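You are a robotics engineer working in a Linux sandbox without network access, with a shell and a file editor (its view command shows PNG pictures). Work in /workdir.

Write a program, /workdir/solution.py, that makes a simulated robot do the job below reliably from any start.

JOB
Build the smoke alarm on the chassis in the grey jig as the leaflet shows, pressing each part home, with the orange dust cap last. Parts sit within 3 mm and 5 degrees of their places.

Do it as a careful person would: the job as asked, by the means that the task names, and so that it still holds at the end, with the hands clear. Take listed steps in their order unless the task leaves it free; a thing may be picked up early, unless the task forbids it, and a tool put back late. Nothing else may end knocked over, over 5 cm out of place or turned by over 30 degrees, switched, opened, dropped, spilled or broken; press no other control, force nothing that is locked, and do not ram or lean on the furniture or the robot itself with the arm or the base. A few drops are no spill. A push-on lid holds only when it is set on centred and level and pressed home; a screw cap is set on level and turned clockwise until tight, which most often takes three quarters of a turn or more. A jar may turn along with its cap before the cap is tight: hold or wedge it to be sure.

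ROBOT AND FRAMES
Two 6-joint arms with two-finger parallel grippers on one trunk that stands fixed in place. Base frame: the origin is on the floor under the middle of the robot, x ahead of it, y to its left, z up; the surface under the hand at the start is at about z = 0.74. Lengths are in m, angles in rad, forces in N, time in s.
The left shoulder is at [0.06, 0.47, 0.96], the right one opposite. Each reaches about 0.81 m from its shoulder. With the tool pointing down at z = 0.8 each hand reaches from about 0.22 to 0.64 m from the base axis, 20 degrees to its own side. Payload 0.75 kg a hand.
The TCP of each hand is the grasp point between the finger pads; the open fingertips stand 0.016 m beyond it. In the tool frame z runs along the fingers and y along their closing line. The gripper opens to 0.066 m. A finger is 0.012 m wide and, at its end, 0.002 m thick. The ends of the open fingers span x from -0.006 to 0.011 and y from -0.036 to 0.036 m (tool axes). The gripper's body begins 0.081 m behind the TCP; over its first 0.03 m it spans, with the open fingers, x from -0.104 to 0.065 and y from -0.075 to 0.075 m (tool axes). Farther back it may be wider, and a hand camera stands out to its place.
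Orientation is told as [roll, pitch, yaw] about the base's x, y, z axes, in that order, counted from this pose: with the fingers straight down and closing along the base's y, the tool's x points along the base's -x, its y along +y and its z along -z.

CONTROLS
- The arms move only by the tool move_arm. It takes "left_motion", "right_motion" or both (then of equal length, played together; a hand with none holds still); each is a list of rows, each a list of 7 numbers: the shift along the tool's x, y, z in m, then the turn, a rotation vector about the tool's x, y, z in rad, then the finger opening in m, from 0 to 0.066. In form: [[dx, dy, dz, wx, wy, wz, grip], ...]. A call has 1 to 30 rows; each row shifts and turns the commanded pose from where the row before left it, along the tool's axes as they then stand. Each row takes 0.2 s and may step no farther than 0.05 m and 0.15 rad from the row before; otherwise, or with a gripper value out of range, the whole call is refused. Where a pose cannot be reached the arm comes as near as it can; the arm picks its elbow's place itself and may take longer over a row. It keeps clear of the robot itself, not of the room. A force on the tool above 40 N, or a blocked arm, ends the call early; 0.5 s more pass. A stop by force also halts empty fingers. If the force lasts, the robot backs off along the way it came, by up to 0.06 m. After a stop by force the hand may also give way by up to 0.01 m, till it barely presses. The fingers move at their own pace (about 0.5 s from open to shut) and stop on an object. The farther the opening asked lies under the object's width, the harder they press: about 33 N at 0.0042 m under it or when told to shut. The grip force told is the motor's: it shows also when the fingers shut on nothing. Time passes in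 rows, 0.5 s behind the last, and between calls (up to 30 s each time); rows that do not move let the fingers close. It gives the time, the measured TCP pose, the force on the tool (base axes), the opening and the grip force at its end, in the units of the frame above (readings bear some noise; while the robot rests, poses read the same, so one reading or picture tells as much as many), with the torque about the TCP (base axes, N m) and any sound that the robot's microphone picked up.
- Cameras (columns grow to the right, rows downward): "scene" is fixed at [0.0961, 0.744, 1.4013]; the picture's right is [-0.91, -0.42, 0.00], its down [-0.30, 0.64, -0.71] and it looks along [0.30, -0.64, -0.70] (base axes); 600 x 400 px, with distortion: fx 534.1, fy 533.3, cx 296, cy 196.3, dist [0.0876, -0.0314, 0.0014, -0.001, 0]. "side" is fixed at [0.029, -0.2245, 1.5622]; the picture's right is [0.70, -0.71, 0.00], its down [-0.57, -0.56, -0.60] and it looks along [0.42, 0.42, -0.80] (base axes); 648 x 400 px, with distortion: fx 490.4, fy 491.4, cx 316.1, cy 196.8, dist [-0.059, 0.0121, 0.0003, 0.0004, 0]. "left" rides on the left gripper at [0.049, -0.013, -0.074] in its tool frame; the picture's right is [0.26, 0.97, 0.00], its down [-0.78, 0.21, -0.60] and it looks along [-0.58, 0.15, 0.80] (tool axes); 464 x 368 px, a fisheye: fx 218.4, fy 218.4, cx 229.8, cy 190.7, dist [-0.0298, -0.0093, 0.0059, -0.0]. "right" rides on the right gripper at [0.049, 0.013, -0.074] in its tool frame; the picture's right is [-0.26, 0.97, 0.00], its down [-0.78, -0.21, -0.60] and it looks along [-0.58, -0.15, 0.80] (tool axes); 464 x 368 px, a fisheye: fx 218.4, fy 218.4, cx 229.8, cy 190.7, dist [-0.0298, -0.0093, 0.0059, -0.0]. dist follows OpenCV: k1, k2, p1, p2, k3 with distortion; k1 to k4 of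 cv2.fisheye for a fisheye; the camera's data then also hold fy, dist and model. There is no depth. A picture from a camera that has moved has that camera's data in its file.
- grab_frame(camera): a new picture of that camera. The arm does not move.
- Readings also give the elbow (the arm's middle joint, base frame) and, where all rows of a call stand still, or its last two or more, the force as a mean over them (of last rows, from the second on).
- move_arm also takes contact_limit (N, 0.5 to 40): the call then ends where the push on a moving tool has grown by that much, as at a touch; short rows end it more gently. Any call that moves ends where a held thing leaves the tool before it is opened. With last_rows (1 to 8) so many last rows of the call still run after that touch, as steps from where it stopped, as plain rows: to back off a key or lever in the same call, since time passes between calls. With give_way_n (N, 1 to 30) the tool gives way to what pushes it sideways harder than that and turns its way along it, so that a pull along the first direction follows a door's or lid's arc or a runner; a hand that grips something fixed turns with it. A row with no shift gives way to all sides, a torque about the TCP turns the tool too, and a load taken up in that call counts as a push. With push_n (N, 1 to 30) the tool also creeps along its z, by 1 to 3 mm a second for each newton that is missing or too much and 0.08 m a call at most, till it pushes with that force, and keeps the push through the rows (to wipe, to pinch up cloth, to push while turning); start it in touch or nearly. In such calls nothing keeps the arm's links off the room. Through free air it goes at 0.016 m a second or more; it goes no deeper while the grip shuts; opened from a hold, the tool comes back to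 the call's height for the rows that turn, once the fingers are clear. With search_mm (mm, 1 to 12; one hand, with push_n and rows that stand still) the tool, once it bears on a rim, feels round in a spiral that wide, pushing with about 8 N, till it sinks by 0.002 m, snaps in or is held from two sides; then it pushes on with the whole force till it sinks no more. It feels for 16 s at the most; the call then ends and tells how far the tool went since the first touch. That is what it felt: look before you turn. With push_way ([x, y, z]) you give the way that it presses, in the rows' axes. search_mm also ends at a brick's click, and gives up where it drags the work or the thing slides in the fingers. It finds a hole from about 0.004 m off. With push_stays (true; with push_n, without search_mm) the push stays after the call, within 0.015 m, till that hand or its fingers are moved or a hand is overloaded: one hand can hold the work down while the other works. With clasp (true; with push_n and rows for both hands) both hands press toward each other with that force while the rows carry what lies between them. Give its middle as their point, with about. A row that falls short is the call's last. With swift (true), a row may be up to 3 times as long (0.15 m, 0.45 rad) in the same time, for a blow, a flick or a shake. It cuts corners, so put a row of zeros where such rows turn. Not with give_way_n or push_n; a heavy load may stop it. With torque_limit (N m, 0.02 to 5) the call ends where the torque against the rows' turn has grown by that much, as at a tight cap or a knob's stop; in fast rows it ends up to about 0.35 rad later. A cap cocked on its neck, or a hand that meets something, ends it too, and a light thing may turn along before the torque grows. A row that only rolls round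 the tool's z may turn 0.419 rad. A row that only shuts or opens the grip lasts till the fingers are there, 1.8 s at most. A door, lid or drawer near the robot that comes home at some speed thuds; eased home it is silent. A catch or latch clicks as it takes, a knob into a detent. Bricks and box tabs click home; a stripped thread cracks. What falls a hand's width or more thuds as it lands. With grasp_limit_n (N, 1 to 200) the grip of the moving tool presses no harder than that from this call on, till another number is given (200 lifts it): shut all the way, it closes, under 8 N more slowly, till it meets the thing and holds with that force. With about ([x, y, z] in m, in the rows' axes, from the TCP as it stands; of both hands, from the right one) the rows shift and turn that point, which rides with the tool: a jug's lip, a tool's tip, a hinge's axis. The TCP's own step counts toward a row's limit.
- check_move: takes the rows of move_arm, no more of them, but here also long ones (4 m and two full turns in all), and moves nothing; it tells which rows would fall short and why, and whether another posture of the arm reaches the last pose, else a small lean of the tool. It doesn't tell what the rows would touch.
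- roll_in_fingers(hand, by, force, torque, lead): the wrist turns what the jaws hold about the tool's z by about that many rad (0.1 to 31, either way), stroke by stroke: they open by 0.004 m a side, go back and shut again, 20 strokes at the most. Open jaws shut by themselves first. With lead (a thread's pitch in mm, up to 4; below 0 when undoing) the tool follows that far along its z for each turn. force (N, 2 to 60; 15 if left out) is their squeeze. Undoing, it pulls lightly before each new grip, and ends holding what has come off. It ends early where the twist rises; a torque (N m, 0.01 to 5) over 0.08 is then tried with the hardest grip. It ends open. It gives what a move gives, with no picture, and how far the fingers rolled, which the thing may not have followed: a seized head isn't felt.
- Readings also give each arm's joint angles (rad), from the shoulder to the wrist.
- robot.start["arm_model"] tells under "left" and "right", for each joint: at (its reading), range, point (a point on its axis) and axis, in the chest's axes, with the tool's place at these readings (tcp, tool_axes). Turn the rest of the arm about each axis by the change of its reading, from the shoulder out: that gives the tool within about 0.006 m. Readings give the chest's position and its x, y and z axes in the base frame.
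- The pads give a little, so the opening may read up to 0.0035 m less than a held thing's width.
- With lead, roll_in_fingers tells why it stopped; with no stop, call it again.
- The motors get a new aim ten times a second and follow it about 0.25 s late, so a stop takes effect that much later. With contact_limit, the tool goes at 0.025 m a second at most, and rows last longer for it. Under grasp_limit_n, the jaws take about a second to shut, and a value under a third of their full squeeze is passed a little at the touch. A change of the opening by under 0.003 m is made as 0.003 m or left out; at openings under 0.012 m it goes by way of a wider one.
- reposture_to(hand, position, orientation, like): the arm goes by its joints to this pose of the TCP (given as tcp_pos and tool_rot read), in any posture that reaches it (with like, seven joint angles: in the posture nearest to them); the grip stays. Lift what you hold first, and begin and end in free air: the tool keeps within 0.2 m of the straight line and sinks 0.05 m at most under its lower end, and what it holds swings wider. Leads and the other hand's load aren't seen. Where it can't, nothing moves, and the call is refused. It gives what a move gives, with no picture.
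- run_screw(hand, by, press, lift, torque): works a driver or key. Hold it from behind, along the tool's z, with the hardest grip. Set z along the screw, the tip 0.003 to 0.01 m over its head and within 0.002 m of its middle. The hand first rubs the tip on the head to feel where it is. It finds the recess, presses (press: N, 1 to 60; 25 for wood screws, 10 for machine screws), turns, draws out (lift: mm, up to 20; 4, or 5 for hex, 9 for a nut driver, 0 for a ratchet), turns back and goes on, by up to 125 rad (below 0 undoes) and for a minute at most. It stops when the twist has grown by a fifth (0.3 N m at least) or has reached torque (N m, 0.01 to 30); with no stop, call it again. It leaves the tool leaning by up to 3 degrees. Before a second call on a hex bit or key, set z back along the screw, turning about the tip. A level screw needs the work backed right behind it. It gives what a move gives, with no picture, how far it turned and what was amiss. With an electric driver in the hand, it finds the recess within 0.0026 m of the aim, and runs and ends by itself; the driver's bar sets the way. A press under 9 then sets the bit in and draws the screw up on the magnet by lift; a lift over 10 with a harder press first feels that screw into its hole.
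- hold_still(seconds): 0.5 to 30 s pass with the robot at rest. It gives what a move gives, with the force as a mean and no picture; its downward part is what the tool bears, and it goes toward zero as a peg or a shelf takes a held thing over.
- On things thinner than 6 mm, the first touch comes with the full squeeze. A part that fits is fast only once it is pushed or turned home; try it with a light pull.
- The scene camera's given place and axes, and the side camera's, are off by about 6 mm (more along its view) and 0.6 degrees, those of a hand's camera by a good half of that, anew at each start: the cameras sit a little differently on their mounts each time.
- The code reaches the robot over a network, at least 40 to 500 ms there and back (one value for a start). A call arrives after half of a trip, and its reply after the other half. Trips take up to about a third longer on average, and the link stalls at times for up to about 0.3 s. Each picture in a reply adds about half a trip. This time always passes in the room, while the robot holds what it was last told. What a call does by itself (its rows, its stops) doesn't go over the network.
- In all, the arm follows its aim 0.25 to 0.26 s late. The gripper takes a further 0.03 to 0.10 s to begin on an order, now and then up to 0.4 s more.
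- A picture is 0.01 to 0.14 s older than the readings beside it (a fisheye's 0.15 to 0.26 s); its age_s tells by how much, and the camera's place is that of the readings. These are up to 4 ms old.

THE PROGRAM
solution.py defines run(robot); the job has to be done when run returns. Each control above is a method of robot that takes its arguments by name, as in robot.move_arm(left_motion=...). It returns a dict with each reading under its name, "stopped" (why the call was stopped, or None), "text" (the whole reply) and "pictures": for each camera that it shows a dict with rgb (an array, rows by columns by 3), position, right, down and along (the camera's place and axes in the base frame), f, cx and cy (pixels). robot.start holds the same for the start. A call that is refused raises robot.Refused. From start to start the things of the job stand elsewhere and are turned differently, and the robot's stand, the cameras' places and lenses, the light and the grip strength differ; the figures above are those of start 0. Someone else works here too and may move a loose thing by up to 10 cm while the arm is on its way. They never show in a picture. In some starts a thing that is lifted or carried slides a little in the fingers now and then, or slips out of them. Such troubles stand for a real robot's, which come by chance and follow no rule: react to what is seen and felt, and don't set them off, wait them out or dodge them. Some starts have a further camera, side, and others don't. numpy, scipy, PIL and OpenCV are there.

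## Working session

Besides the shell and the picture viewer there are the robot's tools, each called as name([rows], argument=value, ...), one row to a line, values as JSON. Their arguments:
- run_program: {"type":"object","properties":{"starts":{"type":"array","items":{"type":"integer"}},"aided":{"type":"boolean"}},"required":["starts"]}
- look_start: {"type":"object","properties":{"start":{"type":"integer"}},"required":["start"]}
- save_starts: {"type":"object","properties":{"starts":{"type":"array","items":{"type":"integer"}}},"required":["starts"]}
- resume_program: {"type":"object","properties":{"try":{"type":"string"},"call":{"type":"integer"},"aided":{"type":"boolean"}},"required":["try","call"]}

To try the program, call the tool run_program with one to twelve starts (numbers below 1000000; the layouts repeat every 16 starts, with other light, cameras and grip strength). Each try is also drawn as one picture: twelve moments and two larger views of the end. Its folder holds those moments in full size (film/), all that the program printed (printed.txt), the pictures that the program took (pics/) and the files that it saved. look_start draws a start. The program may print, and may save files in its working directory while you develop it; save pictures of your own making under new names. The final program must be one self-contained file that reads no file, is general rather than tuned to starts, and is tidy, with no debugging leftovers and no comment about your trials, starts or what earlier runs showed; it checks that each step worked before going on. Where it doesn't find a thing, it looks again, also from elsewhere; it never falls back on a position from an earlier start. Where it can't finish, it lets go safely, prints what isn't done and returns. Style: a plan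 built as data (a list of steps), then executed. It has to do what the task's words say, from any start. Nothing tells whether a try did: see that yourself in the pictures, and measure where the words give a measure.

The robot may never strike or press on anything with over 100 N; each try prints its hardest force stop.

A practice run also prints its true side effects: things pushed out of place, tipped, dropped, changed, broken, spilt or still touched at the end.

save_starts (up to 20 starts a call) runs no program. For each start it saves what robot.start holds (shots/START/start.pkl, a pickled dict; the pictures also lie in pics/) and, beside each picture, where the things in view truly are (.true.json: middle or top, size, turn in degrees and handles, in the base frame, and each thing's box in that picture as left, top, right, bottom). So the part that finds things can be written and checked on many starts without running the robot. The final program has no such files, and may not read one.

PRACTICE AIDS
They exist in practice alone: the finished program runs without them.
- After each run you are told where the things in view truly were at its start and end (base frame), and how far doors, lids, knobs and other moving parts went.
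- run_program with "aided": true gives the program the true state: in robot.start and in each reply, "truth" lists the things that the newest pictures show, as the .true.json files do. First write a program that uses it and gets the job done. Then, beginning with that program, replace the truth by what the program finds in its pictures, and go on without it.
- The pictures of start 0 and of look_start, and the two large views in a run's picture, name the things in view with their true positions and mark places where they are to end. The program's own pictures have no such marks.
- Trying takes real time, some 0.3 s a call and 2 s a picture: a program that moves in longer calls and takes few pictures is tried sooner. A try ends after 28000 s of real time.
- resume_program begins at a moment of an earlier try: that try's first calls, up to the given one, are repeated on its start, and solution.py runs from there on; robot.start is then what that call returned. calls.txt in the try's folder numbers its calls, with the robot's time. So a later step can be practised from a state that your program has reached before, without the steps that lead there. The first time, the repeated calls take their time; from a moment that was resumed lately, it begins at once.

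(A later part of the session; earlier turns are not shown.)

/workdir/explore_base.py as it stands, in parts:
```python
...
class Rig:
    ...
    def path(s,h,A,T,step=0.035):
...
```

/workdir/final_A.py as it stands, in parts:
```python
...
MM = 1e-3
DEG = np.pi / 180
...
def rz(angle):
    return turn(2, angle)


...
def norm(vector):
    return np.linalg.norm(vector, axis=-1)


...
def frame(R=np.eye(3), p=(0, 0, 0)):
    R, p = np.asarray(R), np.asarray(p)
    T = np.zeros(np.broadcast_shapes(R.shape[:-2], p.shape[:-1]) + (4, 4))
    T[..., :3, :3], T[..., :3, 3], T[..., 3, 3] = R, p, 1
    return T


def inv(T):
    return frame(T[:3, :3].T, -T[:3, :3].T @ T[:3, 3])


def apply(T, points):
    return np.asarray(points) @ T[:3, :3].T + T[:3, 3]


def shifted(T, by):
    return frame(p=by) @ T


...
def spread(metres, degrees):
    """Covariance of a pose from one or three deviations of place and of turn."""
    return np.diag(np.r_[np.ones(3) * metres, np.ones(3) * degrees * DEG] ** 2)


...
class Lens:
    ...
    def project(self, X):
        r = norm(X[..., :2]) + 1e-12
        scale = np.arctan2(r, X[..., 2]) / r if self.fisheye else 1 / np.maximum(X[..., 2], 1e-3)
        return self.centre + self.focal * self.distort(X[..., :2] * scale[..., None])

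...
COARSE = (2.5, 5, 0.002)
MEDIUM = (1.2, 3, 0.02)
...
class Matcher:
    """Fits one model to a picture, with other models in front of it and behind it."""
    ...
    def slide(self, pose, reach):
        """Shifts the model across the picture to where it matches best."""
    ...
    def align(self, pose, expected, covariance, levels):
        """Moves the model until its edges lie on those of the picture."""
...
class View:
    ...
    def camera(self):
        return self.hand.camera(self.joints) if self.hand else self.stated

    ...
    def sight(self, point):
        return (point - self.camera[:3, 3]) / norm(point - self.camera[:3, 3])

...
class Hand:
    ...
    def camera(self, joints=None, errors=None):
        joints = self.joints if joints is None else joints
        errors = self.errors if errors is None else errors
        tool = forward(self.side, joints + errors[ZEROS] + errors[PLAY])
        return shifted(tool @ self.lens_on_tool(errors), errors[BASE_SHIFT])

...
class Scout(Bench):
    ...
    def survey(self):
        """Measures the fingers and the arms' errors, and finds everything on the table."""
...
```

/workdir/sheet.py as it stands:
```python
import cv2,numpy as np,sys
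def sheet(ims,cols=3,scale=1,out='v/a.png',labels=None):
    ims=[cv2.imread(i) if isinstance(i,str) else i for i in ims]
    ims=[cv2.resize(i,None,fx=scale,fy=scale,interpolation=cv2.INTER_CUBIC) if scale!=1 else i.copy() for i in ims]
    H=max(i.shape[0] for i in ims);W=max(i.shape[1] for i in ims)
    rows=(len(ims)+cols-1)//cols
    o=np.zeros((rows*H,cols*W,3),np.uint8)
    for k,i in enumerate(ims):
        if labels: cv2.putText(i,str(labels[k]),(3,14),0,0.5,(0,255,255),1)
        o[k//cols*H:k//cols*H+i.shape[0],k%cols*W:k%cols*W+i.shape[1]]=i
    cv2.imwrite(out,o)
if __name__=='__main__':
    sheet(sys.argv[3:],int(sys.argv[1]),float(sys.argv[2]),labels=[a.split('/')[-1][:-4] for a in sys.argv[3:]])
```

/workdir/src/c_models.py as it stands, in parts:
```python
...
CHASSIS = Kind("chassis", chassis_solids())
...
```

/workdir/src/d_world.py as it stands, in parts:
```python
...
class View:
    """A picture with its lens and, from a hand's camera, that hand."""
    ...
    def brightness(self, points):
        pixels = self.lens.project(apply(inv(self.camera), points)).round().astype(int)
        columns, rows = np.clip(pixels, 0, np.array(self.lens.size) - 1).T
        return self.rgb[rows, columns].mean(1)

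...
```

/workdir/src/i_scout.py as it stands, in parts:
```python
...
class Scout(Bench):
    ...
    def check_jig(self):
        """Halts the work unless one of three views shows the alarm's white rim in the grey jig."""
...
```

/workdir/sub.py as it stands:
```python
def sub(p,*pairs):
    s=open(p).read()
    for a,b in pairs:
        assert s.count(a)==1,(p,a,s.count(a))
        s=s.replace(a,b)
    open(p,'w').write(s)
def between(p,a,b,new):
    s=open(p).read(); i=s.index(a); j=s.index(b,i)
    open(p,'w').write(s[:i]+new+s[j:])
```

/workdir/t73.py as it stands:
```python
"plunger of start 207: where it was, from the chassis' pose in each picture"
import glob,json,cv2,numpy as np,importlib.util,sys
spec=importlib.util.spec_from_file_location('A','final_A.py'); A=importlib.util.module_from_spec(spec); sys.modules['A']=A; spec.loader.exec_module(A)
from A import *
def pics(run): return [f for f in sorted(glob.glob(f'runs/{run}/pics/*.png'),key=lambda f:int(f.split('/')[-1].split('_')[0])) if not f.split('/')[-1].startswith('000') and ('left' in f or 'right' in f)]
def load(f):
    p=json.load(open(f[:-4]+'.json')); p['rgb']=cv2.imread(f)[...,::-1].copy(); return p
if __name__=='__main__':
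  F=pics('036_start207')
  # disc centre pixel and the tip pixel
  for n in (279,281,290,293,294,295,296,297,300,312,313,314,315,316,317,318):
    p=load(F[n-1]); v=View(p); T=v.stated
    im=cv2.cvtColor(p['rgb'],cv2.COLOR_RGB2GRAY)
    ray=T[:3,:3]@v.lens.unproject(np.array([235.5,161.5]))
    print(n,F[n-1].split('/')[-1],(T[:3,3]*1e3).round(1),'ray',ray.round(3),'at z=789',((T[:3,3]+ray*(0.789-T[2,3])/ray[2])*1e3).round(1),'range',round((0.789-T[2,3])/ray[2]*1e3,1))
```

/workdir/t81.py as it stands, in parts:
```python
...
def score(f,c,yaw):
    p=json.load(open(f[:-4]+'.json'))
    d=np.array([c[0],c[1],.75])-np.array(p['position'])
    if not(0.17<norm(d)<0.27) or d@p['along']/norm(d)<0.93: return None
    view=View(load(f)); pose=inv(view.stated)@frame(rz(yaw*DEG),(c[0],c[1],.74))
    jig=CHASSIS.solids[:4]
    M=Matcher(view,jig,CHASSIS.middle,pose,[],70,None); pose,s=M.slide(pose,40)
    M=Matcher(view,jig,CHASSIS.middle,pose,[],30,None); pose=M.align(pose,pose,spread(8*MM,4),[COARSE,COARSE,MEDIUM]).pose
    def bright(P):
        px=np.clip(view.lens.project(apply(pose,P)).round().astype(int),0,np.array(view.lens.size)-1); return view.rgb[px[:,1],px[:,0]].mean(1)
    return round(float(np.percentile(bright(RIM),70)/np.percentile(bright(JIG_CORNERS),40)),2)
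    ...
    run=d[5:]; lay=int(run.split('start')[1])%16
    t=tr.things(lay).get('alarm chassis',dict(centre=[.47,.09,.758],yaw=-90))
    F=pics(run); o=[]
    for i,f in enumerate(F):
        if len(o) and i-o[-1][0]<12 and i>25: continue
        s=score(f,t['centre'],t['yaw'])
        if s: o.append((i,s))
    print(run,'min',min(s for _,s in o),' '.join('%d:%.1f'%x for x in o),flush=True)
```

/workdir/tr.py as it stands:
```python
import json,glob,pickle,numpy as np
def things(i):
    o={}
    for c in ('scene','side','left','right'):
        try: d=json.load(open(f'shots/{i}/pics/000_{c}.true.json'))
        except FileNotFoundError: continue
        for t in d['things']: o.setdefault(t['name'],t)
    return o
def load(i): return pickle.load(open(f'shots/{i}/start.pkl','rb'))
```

```bash
cd /workdir && python - <<'E'
from sub import *
sub('t81.py',("""if not(0.17<norm(d)<0.27) or d@p['along']/norm(d)<0.93: return None""","""loc=np.array([p['right'],p['down'],p['along']])@d/norm(d)
    if not(0.16<norm(d)<0.27) or not 0.78<loc[2]<0.9 or loc[1]>-0.35 or abs(loc[0])>0.3: return None"""),
("if len(o) and i-o[-1][0]<12 and i>25: continue","if len(o) and i-o[-1][0]<6 and i>30: continue"),("min(s for _,s in o)","min([s for _,s in o] or [0])"))
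E
(python t81.py 0 > o1.txt & python t81.py 1 > o2.txt; wait); cat o1.txt o2.txt | sort
```

```text
035_start80 min 1.68 16:1.8 17:1.8 18:2.0 19:1.7 20:1.9 21:2.1 22:1.7 23:2.1 24:1.7 68:2.0 252:1.9 319:1.9 364:1.7 372:1.8 389:1.9
035_start81 min 1.32 16:1.8 17:1.7 18:1.6 19:2.0 20:1.7 21:1.7 22:2.0 23:1.5 24:1.7 50:1.3 263:1.9 292:1.7 322:1.5 349:2.4
035_start83 min 1.26 16:1.9 17:1.9 18:1.3 19:1.6 20:2.0 21:1.9 22:2.1 23:1.6 24:1.8
035_start84 min 1.17 16:1.8 17:1.9 18:2.1 19:1.2 20:2.1 21:1.9 22:1.8 23:1.8 24:2.1 49:1.9 273:1.9 285:1.9 314:1.6 336:1.5 344:1.8 365:1.8 375:2.1 401:2.1
035_start86 min 1.13 16:1.7 17:1.7 18:2.1 19:1.1 20:1.8 21:1.8 22:1.4 23:1.9 24:2.0 52:2.0 265:1.8 323:1.7 346:2.4
035_start87 min 1.55 16:1.7 17:1.8 18:2.2 19:1.8 20:1.6 21:1.8 22:2.0 23:1.6 24:1.8 44:1.9 234:1.8 285:1.7 312:2.1
035_start88 min 1.73 16:1.7 17:1.8 18:1.9 19:2.0 20:1.9 21:1.9 22:2.0 23:1.9 24:2.0 50:1.9 293:1.9 349:1.9 387:2.1 397:2.1
035_start90 min 1.08 16:1.7 17:1.9 18:2.1 19:1.7 20:1.9 21:1.9 22:1.9 23:1.9 24:1.9 49:2.0 132:2.2 233:1.1 288:1.9 297:1.1 315:1.2 326:1.7
035_start91 min 1.46 16:1.7 17:1.6 18:1.5 20:1.7 21:1.9 22:1.6 23:1.6 24:1.8 46:1.8 248:1.6 275:1.7 303:1.8 328:2.4
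035_start92 min 1.41 16:1.8 17:1.7 18:1.6 19:2.2 20:1.9 21:2.4 22:1.6 23:1.4 24:2.0 46:2.2 231:1.9 257:1.7 286:1.8 313:2.1
035_start94 min 1.3 16:2.0 17:1.9 18:2.2 19:1.8 20:2.1 21:1.8 22:1.9 23:1.3 24:2.1 44:2.3 84:2.0 254:1.7 322:1.6 330:1.6 336:1.6 350:2.1 361:1.9
035_start95 min 1.06 16:1.8 17:1.8 18:2.0 19:2.2 20:1.9 21:1.8 22:1.1 23:1.6 24:1.9 43:2.0 220:1.7 273:1.6 303:2.4
036_start200 min 1.56 16:1.9 17:1.8 18:1.9 19:1.9 20:2.1 21:2.0 22:2.0 23:1.7 24:2.0 48:2.0 250:1.9 267:2.3 320:1.7 339:1.6 361:2.3 371:2.0
036_start201 min 1.5 16:1.9 17:1.7 18:1.9 19:1.9 20:1.9 21:1.8 22:1.8 23:1.8 24:2.0 55:1.9 256:2.0 286:1.5 326:1.5 342:1.8
036_start202 min 1.29 16:1.7 17:1.8 18:2.2 19:1.7 20:1.8 21:1.8 22:1.9 23:1.9 24:2.0 50:2.1 215:1.7 266:1.6 276:1.3 291:2.1 302:2.1
036_start203 min 1.12 16:1.6 17:1.7 18:1.8 19:1.6 20:1.4 21:1.8 22:1.5 23:1.6 24:1.8 46:2.0 213:1.3 235:1.1 261:1.7 289:2.5
036_start204 min 1.56 16:1.8 17:1.9 18:1.6 19:1.9 20:1.6 21:2.1 22:1.6 23:1.6 24:1.9 65:1.9 254:1.8 308:1.8 334:2.1 358:2.0
036_start205 min 1.17 16:1.8 17:1.9 18:1.9 19:1.6 20:1.9 21:2.3 22:1.2 23:1.7 24:1.7 43:1.9 282:2.0 290:2.0 350:1.8 414:1.5 435:2.0
036_start206 min 1.6 16:1.9 17:1.7 18:2.1 19:1.8 20:2.0 21:1.6 22:1.8 23:1.8 24:1.9 44:2.2 207:1.6 263:1.6 271:1.6 291:1.9 302:1.7
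036_start207 min 1.01 16:1.8 17:1.8 18:2.2 19:1.8 20:1.6 21:1.7 22:2.0 23:1.9 24:1.9 47:2.1 209:1.0 239:2.0 269:1.7 339:1.1 362:1.1
036_start208 min 1.59 16:1.8 17:1.9 18:2.0 19:1.6 20:2.0 21:2.2 22:1.8 23:2.1 24:1.8 36:2.0 70:1.9 130:2.0 257:1.9 266:1.6 278:1.7 307:1.8 315:1.8 336:1.9
036_start209 min 1.22 16:1.7 17:1.6 18:1.8 19:1.4 20:2.2 21:1.8 22:2.0 23:1.6 24:2.1 45:2.0 264:1.9 275:1.2 290:1.9 314:1.9 343:2.4
036_start210 min 1.09 16:1.8 17:1.6 18:1.8 19:1.9 20:1.8 21:1.7 22:2.0 23:2.1 24:1.7 47:1.9 217:1.1 232:1.3 247:1.6 271:1.8 303:1.4 311:2.0 320:1.5 339:1.9 350:1.6
036_start211 min 1.06 16:1.8 17:1.8 18:2.0 19:1.7 20:1.9 21:1.8 22:2.0 23:1.8 24:1.8 50:1.9 251:1.9 277:1.8 313:1.8 339:1.1
```

```bash
cd /workdir && cat > t82.py <<'E'
from t73 import *
import tr
RIM = rz(np.arange(0, 360, 10) * DEG) @ (47, 0, 21) * MM
JIG_CORNERS = np.array([(x, y, 7.8) for x in (-53, 53) for y in (-48, 48)]) * MM
ims=[]
for run,i in [('035_start86',19),('035_start95',22),('035_start84',19),('036_start205',22),('035_start90',297),('036_start211',339),('036_start209',275),('036_start207',339),('036_start207',362)]:
    lay=int(run.split('start')[1])%16
    t=tr.things(lay).get('alarm chassis',dict(centre=[.47,.09,.758],yaw=-90)); c=t['centre']
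    view=View(load(pics(run)[i])); pose=inv(view.stated)@frame(rz(t['yaw']*DEG),(c[0],c[1],.74))
    jig=CHASSIS.solids[:4]
    M=Matcher(view,jig,CHASSIS.middle,pose,[],70,None); pose,s=M.slide(pose,40)
    M=Matcher(view,jig,CHASSIS.middle,pose,[],30,None); pose=M.align(pose,pose,spread(8*MM,4),[COARSE,COARSE,MEDIUM]).pose
    im=view.rgb[...,::-1].copy()
    for P,col in((RIM,(0,0,255)),(JIG_CORNERS,(0,255,0))):
        for x,y in view.lens.project(apply(pose,P)): cv2.circle(im,(int(x),int(y)),1,col,-1)
    cv2.putText(im,run[4:]+':%d'%i,(90,190),0,.5,(0,255,255))
    ims.append(im[:200,80:400])
cv2.imwrite('v/a.png',np.vstack([np.hstack(ims[k:k+3]) for k in(0,3,6)]))
E
python t82.py
```

```text
(no output)
```

View /workdir/v/a.png

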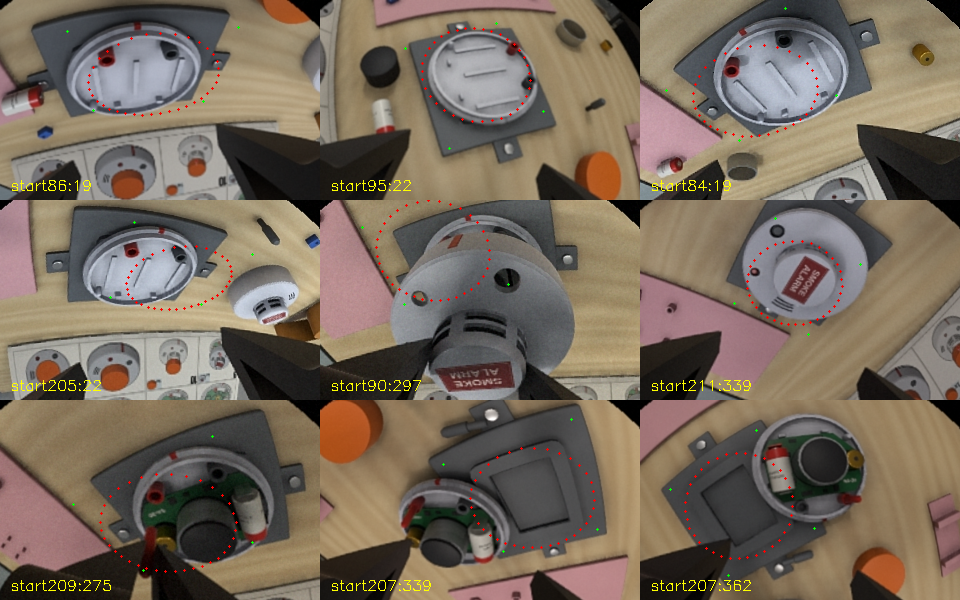

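```bash
cd /workdir && cat pt.py | head -30; python - <<'E'
import tr
for k,t in tr.things(15).items(): print(k,[round(v*1000) for v in t['centre']],t.get('yaw'),t.get('tilt'))
E
```

```text
"pt.py run from to step : the program's pictures between two robot times"
import sys,glob,cv2,json
from sheet import sheet
run=sys.argv[1]; a,b,st=float(sys.argv[2]),float(sys.argv[3]),int(sys.argv[4])
T=[float(l.split()[1]) for l in open(f'runs/{run}/calls.txt') if 'grab_frame' in l]
F=[f for f in sorted(glob.glob(f'runs/{run}/pics/*.png'),key=lambda f:int(f.split('/')[-1].split('_')[0])) if not f.split('/')[-1].startswith('000') and ('left' in f or 'right' in f)]
print(len(T),len(F))
I=[i for i,t in enumerate(T) if a<=t<=b][::st][:int(sys.argv[5]) if len(sys.argv)>5 else 20]
print([(i+1,int(T[i])) for i in I])
sheet([cv2.convertScaleAbs(cv2.imread(F[i]),alpha=1.3) for i in I],5,0.7,labels=['%d %ds'%(i+1,T[i]) for i in I])
insect screen [326, 34, 749] -166.0 0
test plunger [357, 141, 756] 50.0 0
red light pipe [406, -105, 761] 89.0 0
small circuit board [374, 331, 747] 87.0 0
blue light emitter [530, -57, 750] -64.0 90
yellow light sensor [547, -86, 750] 93.0 90
lithium cell [566, 106, 748] -3.0 0
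brass horn [258, 49, 747] 156.0 0
smoke chamber [558, 53, 753] -173.0 0
alarm cover [503, 245, 764] -52.0 0
orange dust cap [381, 216, 750] -95.0 0
pink board rest [275, 220, 747] -90.0 0
alarm chassis [470, 90, 758] -90.0 0
pink parts holder [437, -75, 747] -91.0 0
red tape gun [424, 462, 769] 5.0 0
alarm leaflet [707, 66, 873] -94.0 0
```

```bash
cd /workdir && cat > t83.py <<'E'
from t73 import *
from sheet import sheet
run='036_start207'
T=[float(l.split()[1]) for l in open(f'runs/{run}/calls.txt') if 'grab_frame' in l]
F=pics(run); ims=[];lab=[]; last=-99
for i,f in enumerate(F):
    if T[i]>1140: break
    p=json.load(open(f[:-4]+'.json')); d=np.array([.357,.141,.75])-np.array(p['position'])
    loc=np.array([p['right'],p['down'],p['along']])@d
    if loc[2]/norm(loc)<0.6 or T[i]-last<16: continue
    v=View(load(f)); x,y=v.lens.project(loc).astype(int)
    if not(40<x<424 and 30<y<338): continue
    r=int(218*0.05/norm(loc))+6
    im=cv2.getRectSubPix(v.rgb[...,::-1].copy(),(2*r,2*r),(float(x),float(y)))
    ims.append(cv2.resize(cv2.convertScaleAbs(im,alpha=1.2),(160,160))); lab.append('%d %d%s'%(i+1,T[i],f.split('_')[-1][0])); last=T[i]
print(len(ims))
sheet(ims[:48],8,1,labels=lab)
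E
python t83.py
```

```text
26
```

View /workdir/v/a.png

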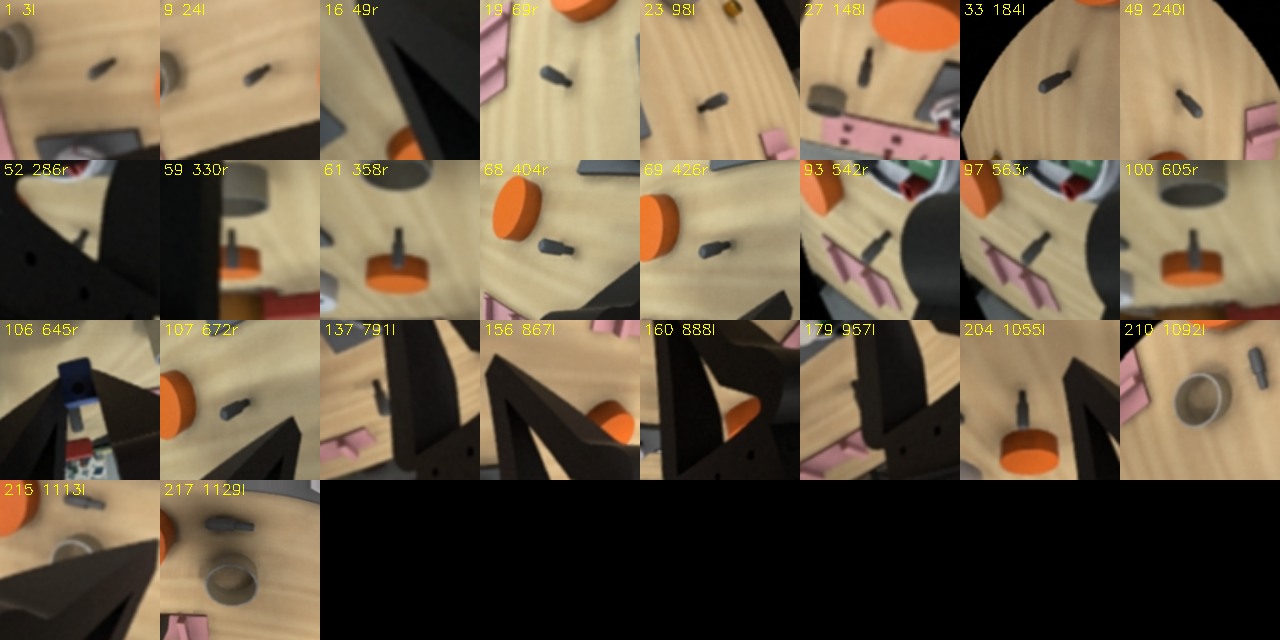

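```bash
cd /workdir && cat build.py; python build.py; head -60 solution.py | cut -c1-160; python -c "import solution"
```

```text
"python build.py [final | experiment.py]"
import glob,sys,re
final=sys.argv[1:]==['final']
out=[]
for f in sorted(glob.glob('/workdir/src/?_*.py')):
    L=[l for l in open(f) if not(l.startswith('from ') and l.rstrip().endswith('# dev')) and not(final and l.rstrip().endswith('# dev'))]
    out.append(''.join(L).strip('\n'))
if not final:
    out.append(open('/workdir/dev.py').read())
    for f in sys.argv[1:]: out.append(open(f).read())
open('/workdir/solution.py','w').write('\n\n\n'.join(out).rstrip('\n')+'\n')
"""Builds the smoke alarm on the chassis in the grey jig.

The hands' cameras are matched against models of the parts, and one Kalman filter keeps the parts' poses together
with the errors of the arms. PLAN lists the parts in the leaflet's order, each with its seat and its forces.
"""
import contextlib
import functools
import itertools
from dataclasses import dataclass, field

import cv2
import numpy as np
from scipy.spatial import ConvexHull
from scipy.spatial.transform import Rotation

cv2.setNumThreads(1)

# ---------------------------------------------------------------- geometry

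MM = 1e-3
DEG = np.pi / 180
UP = np.array([0.0, 0.0, 1.0])
DOWN = np.diag([-1.0, 1.0, -1.0])
TABLE = 0.74
OPEN = 0.066


def turn(axis, angle):
    """Rotation about one coordinate axis; takes arrays of angles too."""
    angle = np.asarray(angle, float)
    i, j = (axis + 1) % 3, (axis + 2) % 3
    R = np.zeros(angle.shape + (3, 3))
    R[..., axis, axis] = 1
    R[..., i, i] = R[..., j, j] = np.cos(angle)
    R[..., j, i] = np.sin(angle)
    R[..., i, j] = -np.sin(angle)
    return R


def rx(angle):
    return turn(0, angle)


def ry(angle):
    return turn(1, angle)


def rz(angle):
    return turn(2, angle)


def expm(vector):
    return cv2.Rodrigues(np.asarray(vector, float))[0]


def logm(R):
    return Rotation.from_matrix(R).as_rotvec()


def norm(vector):
```

```bash
cd /workdir && cat dev.py | cut -c1-200
```

```text
import pickle, time, os, traceback
class _T:
    f=None; n=0; t=0; views=[]; moves=[]; shots=[]; c0=time.process_time(); save=True
def _fmt(a):
    if isinstance(a,(float,np.floating)): return ('%.2f'%a).rstrip('0').rstrip('.')
    if isinstance(a,np.ndarray) and a.ndim==0: return _fmt(float(a))
    if isinstance(a,(list,tuple,np.ndarray)): return '['+' '.join(_fmt(x) for x in a)+']'
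    return str(a)
def trace(*a):
    if _T.f is None: _T.f=open('trace.txt','w')
    print('%d|%.0f|%.0f'%(_T.n,_T.t,time.process_time()-_T.c0),*map(_fmt,a),file=_T.f,flush=True)
def trace_view(view):
    _T.n+=1; view.n=_T.n
def trace_fit(view,thing,matcher,fit,expected,pixels,others=(),doubt=None):
    _T.shots.append(dict(n=view.n,name=thing.name,held=bool(thing.holder),expected=expected,doubt=doubt,pose=fit.pose,camera=view.camera,gap=view.hand.gap,side=view.hand.side,fingers=view.hand.fingers
    d=step_to(fit.pose,expected,apply(expected,thing.kind.middle)); R=view.camera[:3,:3]
    trace('  fit',view.n,thing.name,'held' if thing.holder else '','px',pixels,'e',fit.edges,'c',fit.colour,'d',(R@d[:3]/MM).round(1),(R@d[3:]/DEG).round(1))
    if _T.save and hasattr(matcher,'adapted'):
        P=100*matcher.paint(matcher.drawn(fit.pose),2,0.2)**(1/GAMMA)
        os.makedirs('fits',exist_ok=True)
        cv2.imwrite('fits/%03d_%s.jpg'%(view.n,thing.name.split()[-1]),np.clip(np.hstack([matcher.real,P])[:,:,::-1]*1.25,0,255).astype(np.uint8),[1,92])
def trace_move(hand,before,path,command,heading,stopped,free):
    d=step_to(hand.pose(),hand.pose(path[-1]),hand.pose()[:3,3])
    _T.moves.append(dict(side=hand.side,before=before,goal=path[-1],c0=command[0],c1=command[-1],heading=heading,after=hand.joints,n=len(path),stopped=stopped,free=free,force=hand.force,held=hand.held
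    trace('    mv',hand.side[0],len(path),((hand.pose()[:3,3]-TABLE*UP)/MM).round(1),'err',(d[:3]/MM).round(1),(d[3:]/DEG).round(1),'F',hand.force)
def trace_reply(reply):
    _T.t=reply['time_s']; e=extra(reply)
    if e: trace('REPLY',e[:300])
def extra(reply):
    return ' / '.join(l for l in reply['text'].split('\n') if l and not l.startswith(('time_s','left_','right_','chest','left joints','right joints','truth','stops so far')))
def trace_end():
    pickle.dump(_T.moves,open('moves.pkl','wb')); pickle.dump(_T.shots,open('fits.pkl','wb'))
```

```bash
cd /workdir && cat x0.py | cut -c1-200; python build.py x0.py; python -c "import solution"
```

```text
NAMES={BOARD:'small circuit board',SENSOR:'yellow light sensor',EMITTER:'blue light emitter',CELL:'lithium cell',HORN:'brass horn',CHAMBER:'smoke chamber',SCREEN:'insect screen',PIPE:'red light pipe',
class Spy:
    "keeps the truth that comes with replies"
    def __init__(s,robot): s.r=robot; s.start=robot.start; s.truth={}; s.note(robot.start); s.Refused=robot.Refused
    def note(s,r):
        for t in r.get('truth') or []: s.truth[t['name']]=t
        return r
    def __getattr__(s,k): return lambda **kw: s.note(getattr(s.r,k)(**kw))
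NAMES[HOLDER]='pink parts holder'; NAMES[REST]='pink board rest'
def trace_truth(job,part):
    T=job.hands[0].robot.truth; t=T.get(NAMES[part.kind]); c=T.get('alarm chassis'); P=part.world_pose(); mid=apply(P,part.kind.middle)
    if not(t and c): return trace('est',part.name,(mid-TABLE*UP)/MM,P[:3,2])
    off=job.base.pose[:3,3]-c['centre']; off[2]=0
    trace('  truth' if part.holder else 'TRUTH',part.name,(np.array(t['centre'])-TABLE*UP)/MM,t['yaw'],t['tilt'],'est-truth',((mid-off-t['centre'])/MM).round(1),'z axis',P[:3,2])
def trace_survey(job,views):
    pack=lambda v:dict(side=v.hand.side,rgb=v.rgb,joints=v.joints,gap=OPEN,stated=v.stated); R=job.hands[0].robot
    pickle.dump(dict(start={k:v for k,v in R.start.items() if k!='truth'},views=[pack(v) for v in views],extra=[],hands={h.side:(h.errors,h.mount,h.fingers.pose) for h in job.hands},cov=job.belief.cov
COVERS=[(0.559, 0.332), (0.501, 0.235), (0.454, 0.165), (0.464, 0.299), (0.505, 0.164), (0.475, 0.271), (0.423, 0.304), (0.52, 0.26), (0.577, 0.119), (0.522, 0.134), (0.59, 0.214), (0.547, 0.242), (0.
SUB={}
def dev_plan(job,plan):
    t=job.hands[0].robot.truth.get('alarm cover')
    if not t: return plan
    lay=int(norm(np.array(COVERS)-t['centre'][:2]).argmin())
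    return [plan[i] for i in SUB.get(lay,range(len(plan)))]
class Cap(BaseException): pass
def dev_fit(job):
    fit=job.fit; adv=job.advance; n0=[0]
    def advance(step):
        if _T.n>650 or _T.n-n0[0]>170: raise Cap()
        adv(step)
    job.advance=advance
    def f(step):
        n0[0]=_T.n; t0=_T.t
        try:
            try: fit(step)
            except Cap: raise Setback('dev cap')
        except Setback as e:
            trace_end()
            if not SUB: raise
            print('FAILED',step.kind.name,e); job.withdraw()
        print('%s %d/%.0f'%(step.kind.name.split()[-1][:4],_T.n-n0[0],_T.t-t0),end='; ')
        trace_end()
    return f
```

run_program(starts=[207,80], aided=true)

```text
start 207: the program ran to its end; ended at 1764 s after 1292 calls; force stops 0; side effects: none; picture: runs/037_start207/film.png
truly, at the start (base frame, m): insect screen middle [0.326, 0.034, 0.749], turned -166.0 degrees; test plunger middle [0.357, 0.141, 0.756], turned 50.0 degrees; red light pipe middle [0.406, -0.105, 0.761], turned 89.0 degrees; small circuit board middle [0.374, 0.331, 0.747], turned 87.0 degrees; blue light emitter middle [0.53, -0.057, 0.75], turned -64.0 degrees; yellow light sensor middle [0.547, -0.086, 0.75], turned 93.0 degrees; lithium cell middle [0.566, 0.106, 0.748], turned -3.0 degrees; brass horn middle [0.258, 0.049, 0.747], turned 156.0 degrees; smoke chamber middle [0.558, 0.053, 0.753], turned -173.0 degrees; alarm cover middle [0.503, 0.245, 0.764], turned -52.0 degrees; orange dust cap middle [0.381, 0.216, 0.75], turned -95.0 degrees; pink parts holder middle [0.437, -0.075, 0.747], turned -91.0 degrees; alarm chassis middle [0.47, 0.09, 0.758], turned -90.0 degrees; pink board rest middle [0.275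, 0.22, 0.747], turned -90.0 degrees; red tape gun middle [0.424, 0.462, 0.769], turned 5.0 degrees; alarm leaflet middle [0.707, 0.066, 0.873], turned -94.0 degrees
truly, at the end (base frame, m): insect screen middle [0.471, 0.089, 0.774], turned -172.0 degrees; test plunger middle [0.437, 0.109, 0.773], turned 50.0 degrees; red light pipe middle [0.437, 0.07, 0.772], turned -71.0 degrees; small circuit board middle [0.47, 0.09, 0.767], turned -90.0 degrees; blue light emitter middle [0.477, 0.09, 0.77], turned -90.0 degrees; yellow light sensor middle [0.464, 0.09, 0.77], turned 90.0 degrees; lithium cell middle [0.47, 0.12, 0.771], turned -90.0 degrees; brass horn middle [0.47, 0.059, 0.769], turned 109.0 degrees; smoke chamber middle [0.47, 0.09, 0.775], turned 144.0 degrees; alarm cover middle [0.47, 0.09, 0.782], turned -90.0 degrees; orange dust cap middle [0.47, 0.09, 0.798], turned -103.0 degrees; main circuit board middle [0.415, -0.465, 0.769], turned -90.0 degrees; red tape gun middle [0.424, 0.462, 0.769], turned 5.0 degrees; dark board rest middle [0.415, -0.465, 0.747], turned -90.0 degrees; standby battery middle [0.525, -0.42, 0.771], turned -88.0 degrees; pink board rest middle [0.275, 0.22, 0.747], turned -90.0 degrees
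truly, parts that move: brown shipping carton right bottom flap turns from 90 (shut) to 0 (open) degrees: -0 at the start, -0 to -0 on the way, -0 at the end
boar 25/166; sens 47/308; emit 42/254; cell 18/81; horn 26/98; cham 29/128; scre 26/143; pipe 28/135; plun 24/113; cove 26/140; cap 19/90;

start 80: the program ran to its end; ended at 1423 s after 1179 calls; force stops 0; side effects: none; picture: runs/037_start80/film.png
truly, at the start (base frame, m): insect screen middle [0.487, -0.067, 0.755], turned -20.0 degrees; test plunger middle [0.561, 0.25, 0.756], turned -94.0 degrees; red light pipe middle [0.418, -0.073, 0.761], turned 90.0 degrees; small circuit board middle [0.339, 0.327, 0.761], turned -125.0 degrees; blue light emitter middle [0.64, 0.128, 0.744], turned -4.0 degrees; yellow light sensor middle [0.617, 0.016, 0.744], turned -122.0 degrees; lithium cell middle [0.413, 0.134, 0.748], turned 162.0 degrees; brass horn middle [0.352, 0.065, 0.747], turned 142.0 degrees; smoke chamber middle [0.319, 0.134, 0.753], turned -5.0 degrees; alarm cover middle [0.559, 0.332, 0.764], turned -91.0 degrees; orange dust cap middle [0.451, 0.286, 0.75], turned -119.0 degrees; pink board rest middle [0.316, 0.306, 0.747], turned -94.0 degrees; pink parts holder middle [0.448, -0.042, 0.747], turned -90.0 degrees; alarm chassis middle [0.52, 0.14, 0.758], turned -90.0 degrees
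truly, at the end (base frame, m): insect screen middle [0.52, 0.139, 0.774], turned -84.0 degrees; test plunger middle [0.487, 0.159, 0.773], turned -102.0 degrees; red light pipe middle [0.487, 0.12, 0.772], turned 105.0 degrees; small circuit board middle [0.52, 0.14, 0.767], turned -90.0 degrees; blue light emitter middle [0.527, 0.139, 0.77], turned 90.0 degrees; yellow light sensor middle [0.514, 0.14, 0.77], turned 90.0 degrees; lithium cell middle [0.521, 0.17, 0.771], turned -90.0 degrees; brass horn middle [0.52, 0.109, 0.769], turned 157.0 degrees; smoke chamber middle [0.52, 0.14, 0.775], turned -6.0 degrees; alarm cover middle [0.52, 0.14, 0.782], turned -90.0 degrees; orange dust cap middle [0.52, 0.14, 0.798], turned -128.0 degrees; pink board rest middle [0.316, 0.306, 0.747], turned -94.0 degrees; main circuit board middle [0.465, -0.415, 0.769], turned -90.0 degrees; dark board rest middle [0.465, -0.415, 0.747], turned -90.0 degrees; red tape gun middle [0.474, 0.512, 0.769], turned 5.0 degrees; standby battery middle [0.575, -0.37, 0.771], turned -88.0 degrees
truly, parts that move: brown shipping carton right bottom flap turns from 90 (shut) to 0 (open) degrees: -0 at the start, -0 to -0 on the way, -0 at the end
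boar 26/150; sens 40/211; emit 41/209; cell 19/75; horn 28/89; cham 26/86; scre 21/110; pipe 20/83; plun 22/86; cove 27/136; cap 20/82;
```

```bash
cd /workdir; for r in 037_start207 037_start80; do echo $r; grep -E "SETBACK|JIG|search|DONE" runs/$r/trace.txt | cut -c1-150; awk '/DONE insect/{f=1} /DONE test/{f=0} f' runs/$r/trace.txt | grep -E "DEPTH|DEEP|in hand|truth|TRUTH" | cut -c1-150 | tail -32; done; ls -l --time-style=full-iso runs/037_start207/trace.txt runs/037_start80/trace.txt runs/037_start207/pics/000_scene.png; uptime
```

```text
037_start207
50|270|53 DONE circuit board True
55|336|58 SETBACK something is in the way at the yellow sensor 
97|578|77 DONE yellow sensor True
139|832|96 DONE blue emitter True
157|914|104 DONE cell True
183|1011|115 DONE horn True
212|1139|127 DONE smoke chamber True
238|1282|140 DONE insect screen False
266|1417|152 DONE light pipe False
290|1530|161 DONE test plunger False
316|1670|170 DONE cover True
335|1760|178 DONE dust cap True
262|1384|149   truth light pipe [435 70 40] -70 1 est-truth [0.7 1.2 -0.3] z axis [0.02 -0.01 1]
263|1394|150   truth light pipe [437 72 33] -70 1 est-truth [0.1 0.8 -1.2] z axis [0.02 -0.01 1]
264|1398|150 DEPTH [0.83 1.36 -1.6] False
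264|1398|150   truth light pipe [437 71 32] -70 1 est-truth [0.2 1.7 -1.3] z axis [0.02 -0.01 1]
265|1412|151 DEEP? [0.73 0.25] 42.4
265|1412|151 TRUTH light pipe [437 71 32] -70 0 est-truth [-0.9 -0.4 12.8] z axis [0 0 1]
266|1417|152 DEEP? [0.59 0.13] 43.21
266|1417|152 TRUTH light pipe [437 71 32] -70 0 est-truth [-0.9 -0.4 12.8] z axis [0 0 1]
266|1417|152 TRUTH light pipe [437 71 32] -70 0 est-truth [-0.9 -0.4 0.4] z axis [0 0 1]
268|1435|152 TRUTH test plunger [357 141 16] 50 0 est-truth [0.7 0.2 -0] z axis [-0 0 1]
273|1465|153 in hand [0.28 -0.05 -2.45] [0.01 -0 -1] 7.8
273|1465|153   truth test plunger [355 142 45] 51 1 est-truth [0.7 0.9 -0.7] z axis [-0 -0 1]
274|1469|154   truth test plunger [431 109 67] 50 1 est-truth [0.2 -0.3 -0.4] z axis [0.01 0 1]
275|1471|154   truth test plunger [436 111 55] 51 1 est-truth [-0.2 -0.8 -0.2] z axis [0 -0 1]
276|1473|154   truth test plunger [436 111 53] 51 1 est-truth [0.3 -0.9 0.2] z axis [0 -0 1]
277|1476|155   truth test plunger [437 110 50] 51 1 est-truth [-0.2 -0.1 -0.1] z axis [0 -0 1]
278|1479|155   truth test plunger [438 109 50] 51 0 est-truth [0.2 -0.6 -0.5] z axis [-0 0 1]
279|1482|156   truth test plunger [436 111 49] 51 1 est-truth [0.5 -0.5 0.1] z axis [0 -0.01 1]
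280|1485|156   truth test plunger [436 109 48] 50 0 est-truth [0.5 -0.3 -0.5] z axis [0 0 1]
281|1487|156   truth test plunger [436 110 47] 51 0 est-truth [0.3 -0.8 0.1] z axis [0 0 1]
282|1490|157   truth test plunger [437 112 46] 51 0 est-truth [0.2 -0.6 -0.3] z axis [-0 -0.01 1]
283|1493|157   truth test plunger [436 111 45] 51 1 est-truth [-0.2 -0.3 -0.4] z axis [0.01 -0 1]
284|1496|158   truth test plunger [437 110 44] 51 0 est-truth [0.1 -0.3 0.2] z axis [0 0 1]
285|1499|158   truth test plunger [436 110 44] 51 1 est-truth [-0.1 -0.9 -0] z axis [0.01 0 1]
286|1502|159   truth test plunger [437 110 41] 51 0 est-truth [1.4 -0.5 0.1] z axis [0 0 1]
287|1512|159   truth test plunger [437 110 33] 51 1 est-truth [0.6 -0.4 0.2] z axis [0.01 0 1]
288|1516|159 DEPTH [1.13 -0.55 0.18] False
288|1516|159   truth test plunger [437 109 33] 51 1 est-truth [1.5 0.2 -0] z axis [0.01 0 1]
289|1525|160 DEEP? [0.48 0.02] 35.62
289|1525|160 TRUTH test plunger [437 109 33] 51 0 est-truth [-0.7 0.8 12.2] z axis [0 0 1]
290|1530|161 DEEP? [0.71 0.2] 36.47
290|1530|161 TRUTH test plunger [437 109 33] 51 0 est-truth [-0.7 0.8 12.2] z axis [0 0 1]
037_start80
51|253|54 DONE circuit board True
91|464|74 DONE yellow sensor True
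132|673|93 DONE blue emitter True
151|748|102 DONE cell True
179|837|114 DONE horn True
205|923|125 DONE smoke chamber True
226|1033|135 DONE insect screen False
246|1116|143 DONE light pipe False
268|1202|152 DONE test plunger False
295|1338|163 DONE cover True
315|1419|174 DONE dust cap True
240|1088|140   truth light pipe [485 120 43] 105 0 est-truth [-0 0.4 1] z axis [0 -0.01 1]
241|1090|141   truth light pipe [485 120 42] 105 0 est-truth [0.3 0.2 1.2] z axis [-0 -0 1]
242|1092|141   truth light pipe [487 121 39] 105 1 est-truth [-0.8 -0.7 1.2] z axis [-0.01 -0.01 1]
243|1101|142   truth light pipe [487 120 32] 105 1 est-truth [-0.3 -0.6 0.8] z axis [-0.01 -0.01 1]
244|1105|142 DEPTH [0.57 -0.94 0.62] False
244|1105|142   truth light pipe [487 119 32] 106 1 est-truth [-0.4 0.3 0.8] z axis [-0.01 -0.01 1]
245|1111|143 DEEP? [0.56 0.17] 33.73
245|1111|143 TRUTH light pipe [487 120 32] 106 0 est-truth [-0.9 0.3 12.6] z axis [-0 -0 1]
246|1116|143 DEEP? [0.76 0.29] 41.31
246|1116|143 TRUTH light pipe [487 120 32] 106 0 est-truth [-0.9 0.3 12.6] z axis [-0 -0 1]
246|1116|143 TRUTH light pipe [487 120 32] 106 0 est-truth [-0.9 0.3 0.2] z axis [-0 -0 1]
248|1126|144 TRUTH test plunger [561 250 16] -94 0 est-truth [0.5 -0 0] z axis [-0 0 1]
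253|1151|145 in hand [0.48 -0.06 -3.03] [-0 -0 -1] 7.8
253|1151|145   truth test plunger [559 250 44] -94 1 est-truth [0.5 -0.1 -0.7] z axis [0 0.02 1]
254|1154|145   truth test plunger [488 160 70] -102 1 est-truth [-0.1 -0.5 -0.4] z axis [-0.01 -0.01 1]
255|1156|146   truth test plunger [485 159 56] -101 0 est-truth [0.6 -0.6 -0.1] z axis [0 0 1]
256|1158|146   truth test plunger [484 159 54] -101 1 est-truth [1.1 -0.4 -0.6] z axis [0 0 1]
257|1160|147   truth test plunger [484 160 51] -101 1 est-truth [0.4 0.2 -1] z axis [0.01 -0.01 1]
258|1163|147   truth test plunger [485 159 50] -102 1 est-truth [0.8 0 -0.6] z axis [0 -0 1]
259|1165|148   truth test plunger [486 159 49] -102 1 est-truth [-0 -0.2 -0.9] z axis [0 -0 1]
260|1168|148   truth test plunger [488 159 47] -102 0 est-truth [0.5 0.1 -0.5] z axis [-0.01 -0 1]
261|1170|148   truth test plunger [485 160 46] -102 1 est-truth [1.1 -0.2 -0.4] z axis [-0 -0.01 1]
262|1172|149   truth test plunger [486 160 46] -102 1 est-truth [0.1 -0.3 -1.1] z axis [-0 -0.01 1]
263|1175|149   truth test plunger [485 160 44] -102 1 est-truth [1.1 -0.5 -0.7] z axis [-0 -0.01 1]
264|1177|150   truth test plunger [485 160 41] -102 1 est-truth [-0.2 -0.6 -0.4] z axis [0 -0.01 1]
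265|1186|150   truth test plunger [487 159 33] -102 0 est-truth [0.3 -0.5 -1] z axis [-0 -0 1]
266|1190|151 DEPTH [0.34 -0.79 -0.74] False
266|1190|151   truth test plunger [486 159 33] -102 0 est-truth [0.5 -0.3 -0.9] z axis [0 -0 1]
267|1198|151 DEEP? [0.5 0] 33.62
267|1198|151 TRUTH test plunger [486 159 33] -102 0 est-truth [0.2 0.5 12.2] z axis [-0 -0 1]
268|1202|152 DEEP? [0.68 0.31] 41.53
268|1202|152 TRUTH test plunger [486 159 33] -102 0 est-truth [0.2 0.5 12.2] z axis [-0 -0 1]
-rw-r--r-- 1 agent agent 388771 1970-01-01 00:00:00.000000000 +0000 runs/037_start207/pics/000_scene.png
-rw-r--r-- 1 agent agent 166242 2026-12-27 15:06:28.538873463 +0000 runs/037_start207/trace.txt
-rw-r--r-- 1 agent agent 152821 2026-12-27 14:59:40.622891783 +0000 runs/037_start80/trace.txt
 15:13:12 up 20:00,  0 users,  load average: 0.00, 0.03, 0.06
```

```bash
cd /workdir && cat > t84.py <<'E'
from sv import *
import solution as S, types
for run in ('037_start207','037_start80'):
    job,views,ex,D=load(f'runs/{run}/survey.pkl',False) if os.path.exists(f'runs/{run}/survey.pkl') else (None,)*4
    if job is None: print(os.listdir(f'runs/{run}')); continue
    near=sorted(views,key=lambda v:-v.sight(job.base.middle)@v.camera[:3,2])[:3]
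    for shift in (0,0.13):
        it=iter(near); job.look_at=lambda *a,**k:next(it); keep=job.base.pose
        job.base.pose=shifted(keep,np.array([0,shift,0]))
        for v in near:
            rim,jig=(v.brightness(apply(job.base.pose,P)) for P in (RIM,JIG_CORNERS)); print(round(np.percentile(rim,70)/np.percentile(jig,40),2),end=' ')
        try: job.check_jig(); print(run,shift,'ok')
        except Halt as h: print(run,shift,'halt',h)
        job.base.pose=keep
print(RIM.shape,JIG_CORNERS.shape,RIM[:2])
E
timeout 120 python t84.py; python build.py final; awk 'length>120' solution.py; grep -n "dev\b\|trace" solution.py; python -m pyflakes solution.py 2>/dev/null; python -c "import solution"; cp solution.py final_B.py; diff final_A.py final_B.py
```

```text
987:            np.trace(doubt[:3, :3]) / 2 + np.trace(doubt[3:, 3:]) * thing.kind.radius ** 2 / 4)
805c805
< PIPE = Kind("light pipe", [rod(0, 0, 2.9, 0, 31, (155, 42, 40))],
---
> PIPE = Kind("light pipe", [Lathe([(0, 0), (1.6, 0), (2.9, 1.9), (2.9, 29.1), (1.6, 31), (0, 31)], (155, 42, 40))],
807c807
< PLUNGER = Kind("test plunger", [Lathe([(0, 0), (3, 0), (3, 12.4), (4.5, 12.4), (4.5, 32), (0, 32)], GREY)],
---
> PLUNGER = Kind("test plunger", [Lathe([(0, 0), (3, 0), (3, 12.9), (4.5, 12.9), (4.5, 29), (3, 32), (0, 32)], GREY)],
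956a957,961
>     def brightness(self, points):
>         pixels = self.lens.project(apply(inv(self.camera), points)).round().astype(int)
>         columns, rows = np.clip(pixels, 0, np.array(self.lens.size) - 1).T
>         return self.rgb[rows, columns].mean(1)
> 
1061a1067,1070
> class Halt(Exception):
>     """Going on would only do harm."""
> 
> 
1717a1727,1728
> RIM = rz(np.arange(0, 360, 10) * DEG) @ (47, 0, 21) * MM
> JIG_CORNERS = np.array([(x, y, 7.8) for x in (-53, 53) for y in (-48, 48)]) * MM
1901a1913,1923
>     def check_jig(self):
>         """Halts the work unless one of three views shows the alarm's white rim in the grey jig."""
>         lines = []
>         for _ in range(3):
>             view = self.look_at(self.base.middle, 0.12, unlike=lines)
>             lines.append(view.sight(self.base.middle))
>             rim, jig = (view.brightness(apply(self.base.pose, points)) for points in (RIM, JIG_CORNERS))
>             if np.percentile(rim, 70) > 1.28 * np.percentile(jig, 40):
>                 return
>         raise Halt("the chassis has left its jig")
> 
1907a1930
>         self.check_jig()
2198a2222
>         A slender part would jam aslant if it were forced on the rim, so it is pressed only once it is well in.
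2200c2224,2226
<         depth = ((2.1 if step.pushes is FIRM else 3) + 0.25 * min(self.misses, 6)) * MM
---
>         depth, reach = ((2.1 if step.pushes is FIRM else 3) + 0.25 * min(self.misses, 6)) * MM, step.travel + 4 * MM
>         if step.kind.slender:
>             depth = reach = (7 + 0.5 * min(self.misses, 6)) * MM
2216c2242
<             if not is_within(step.travel + 4 * MM) or attempt and is_within(depth):
---
>             if not is_within(reach) or attempt and is_within(depth):
2397c2423
<     except Setback as reason:
---
>     except (Setback, Halt) as reason:
Traceback (most recent call last):
  File "/workdir/t84.py", line 4, in <module>
    job,views,ex,D=load(f'runs/{run}/survey.pkl',False) if os.path.exists(f'runs/{run}/survey.pkl') else (None,)*4
                   ~~~~^^^^^^^^^^^^^^^^^^^^^^^^^^^^^^^^
  File "/workdir/sv.py", line 13, in load
    D=pickle.load(open(f'/workdir/runs/{path}/survey.pkl','rb')); job=Fitter(Rob(D['start'])); H={h.side:h for h in job.hands}
                  ~~~~^^^^^^^^^^^^^^^^^^^^^^^^^^^^^^^^^^^^^^^^^
FileNotFoundError: [Errno 2] No such file or directory: '/workdir/runs/runs/037_start207/survey.pkl/survey.pkl'
```

```bash
cd /workdir && head -8 sv.py | cut -c1-160; sed -i "s#load(f'runs/{run}/survey.pkl',False)#load(run,False)#" t84.py; timeout 120 python t84.py; cmp solution.py final_B.py
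```

```text
"offline survey loader"
import sys,pickle,importlib,os
os.makedirs('/tmp/svw',exist_ok=True)
import subprocess
def module():
    import glob,types
    src='\n'.join(''.join(l for l in open(f) if not(l.startswith('from ') and l.rstrip().endswith('# dev'))) for f in sorted(glob.glob('/workdir/src/?_*.py')))+
    n='sol%d'%os.getpid(); open(f'/tmp/svw/{n}.py','w').write(src); sys.path.insert(0,'/tmp/svw'); sol=importlib.import_module(n); sol._T.save=False; sol._T.f=o
Traceback (most recent call last):
  File "/workdir/t84.py", line 6, in <module>
    near=sorted(views,key=lambda v:-v.sight(job.base.middle)@v.camera[:3,2])[:3]
         ~~~~~~^^^^^^^^^^^^^^^^^^^^^^^^^^^^^^^^^^^^^^^^^^^^^^^^^^^^^^^^^^^^^
  File "/workdir/t84.py", line 6, in <lambda>
    near=sorted(views,key=lambda v:-v.sight(job.base.middle)@v.camera[:3,2])[:3]
                                            ^^^^^^^^^^^^^^^
  File "/tmp/svw/sol17039.py", line 874, in middle
    return apply(self.pose, self.kind.middle)
  File "/tmp/svw/sol17039.py", line 88, in apply
    return np.asarray(points) @ T[:3, :3].T + T[:3, 3]
                                ~^^^^^^^^
TypeError: 'NoneType' object is not subscriptable
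```

```bash
cd /workdir && sed -n 9,30p sv.py | cut -c1-260; sed -i "s#    near=sorted#    job.base.pose=D['base'] if 'base' in D else None; print(list(D))\n    near=sorted#" t84.py; timeout 120 python t84.py 2>&1 | tail -12
```

```text
S=module(); globals().update({k:v for k,v in vars(S).items() if not k.startswith('__')})
class Rob:
    def __init__(s,st): s.start=st
def load(path,calibrated=True):
    D=pickle.load(open(f'/workdir/runs/{path}/survey.pkl','rb')); job=Fitter(Rob(D['start'])); H={h.side:h for h in job.hands}
    for k,(e,m,f) in D['hands'].items():
        H[k].errors=e.copy()*calibrated; H[k].errors[PLAY]=0; H[k].mount=m; H[k].fingers.pose=f
        if calibrated:
            n=len(ARM_DOUBT); i=0 if k=='left' else n+6
            job.belief.covariance[H[k].slot,H[k].slot]=D['cov'][i:i+n,i:i+n]
    def view(p):
        v=View(dict(D['start']['pictures'][p['side']],rgb=p['rgb']),H[p['side']]); v.joints,v.fingers,v.stated,v.n=p['joints'],finger_solids(p['gap']),p['stated'],0; return v
    return job,[view(p) for p in D['views']],[view(p) for p in D['extra']],D
ALL=sorted(d for d in os.listdir('/workdir/runs') if os.path.exists(f'/workdir/runs/{d}/survey.pkl'))
['start', 'views', 'extra', 'hands', 'cov', 'base', 'truth']
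1.57 1.07 0.91 037_start207 0 ok
1.11 1.02 0.99 037_start207 0.13 halt the chassis has left its jig
['start', 'views', 'extra', 'hands', 'cov', 'base', 'truth']
1.34 1.88 1.84 037_start80 0 ok
0.95 1.19 1.12 037_start80 0.13 halt the chassis has left its jig
(36, 3) (4, 3) [[0.047      0.         0.021     ]
 [0.04628596 0.00816146 0.021     ]]
```

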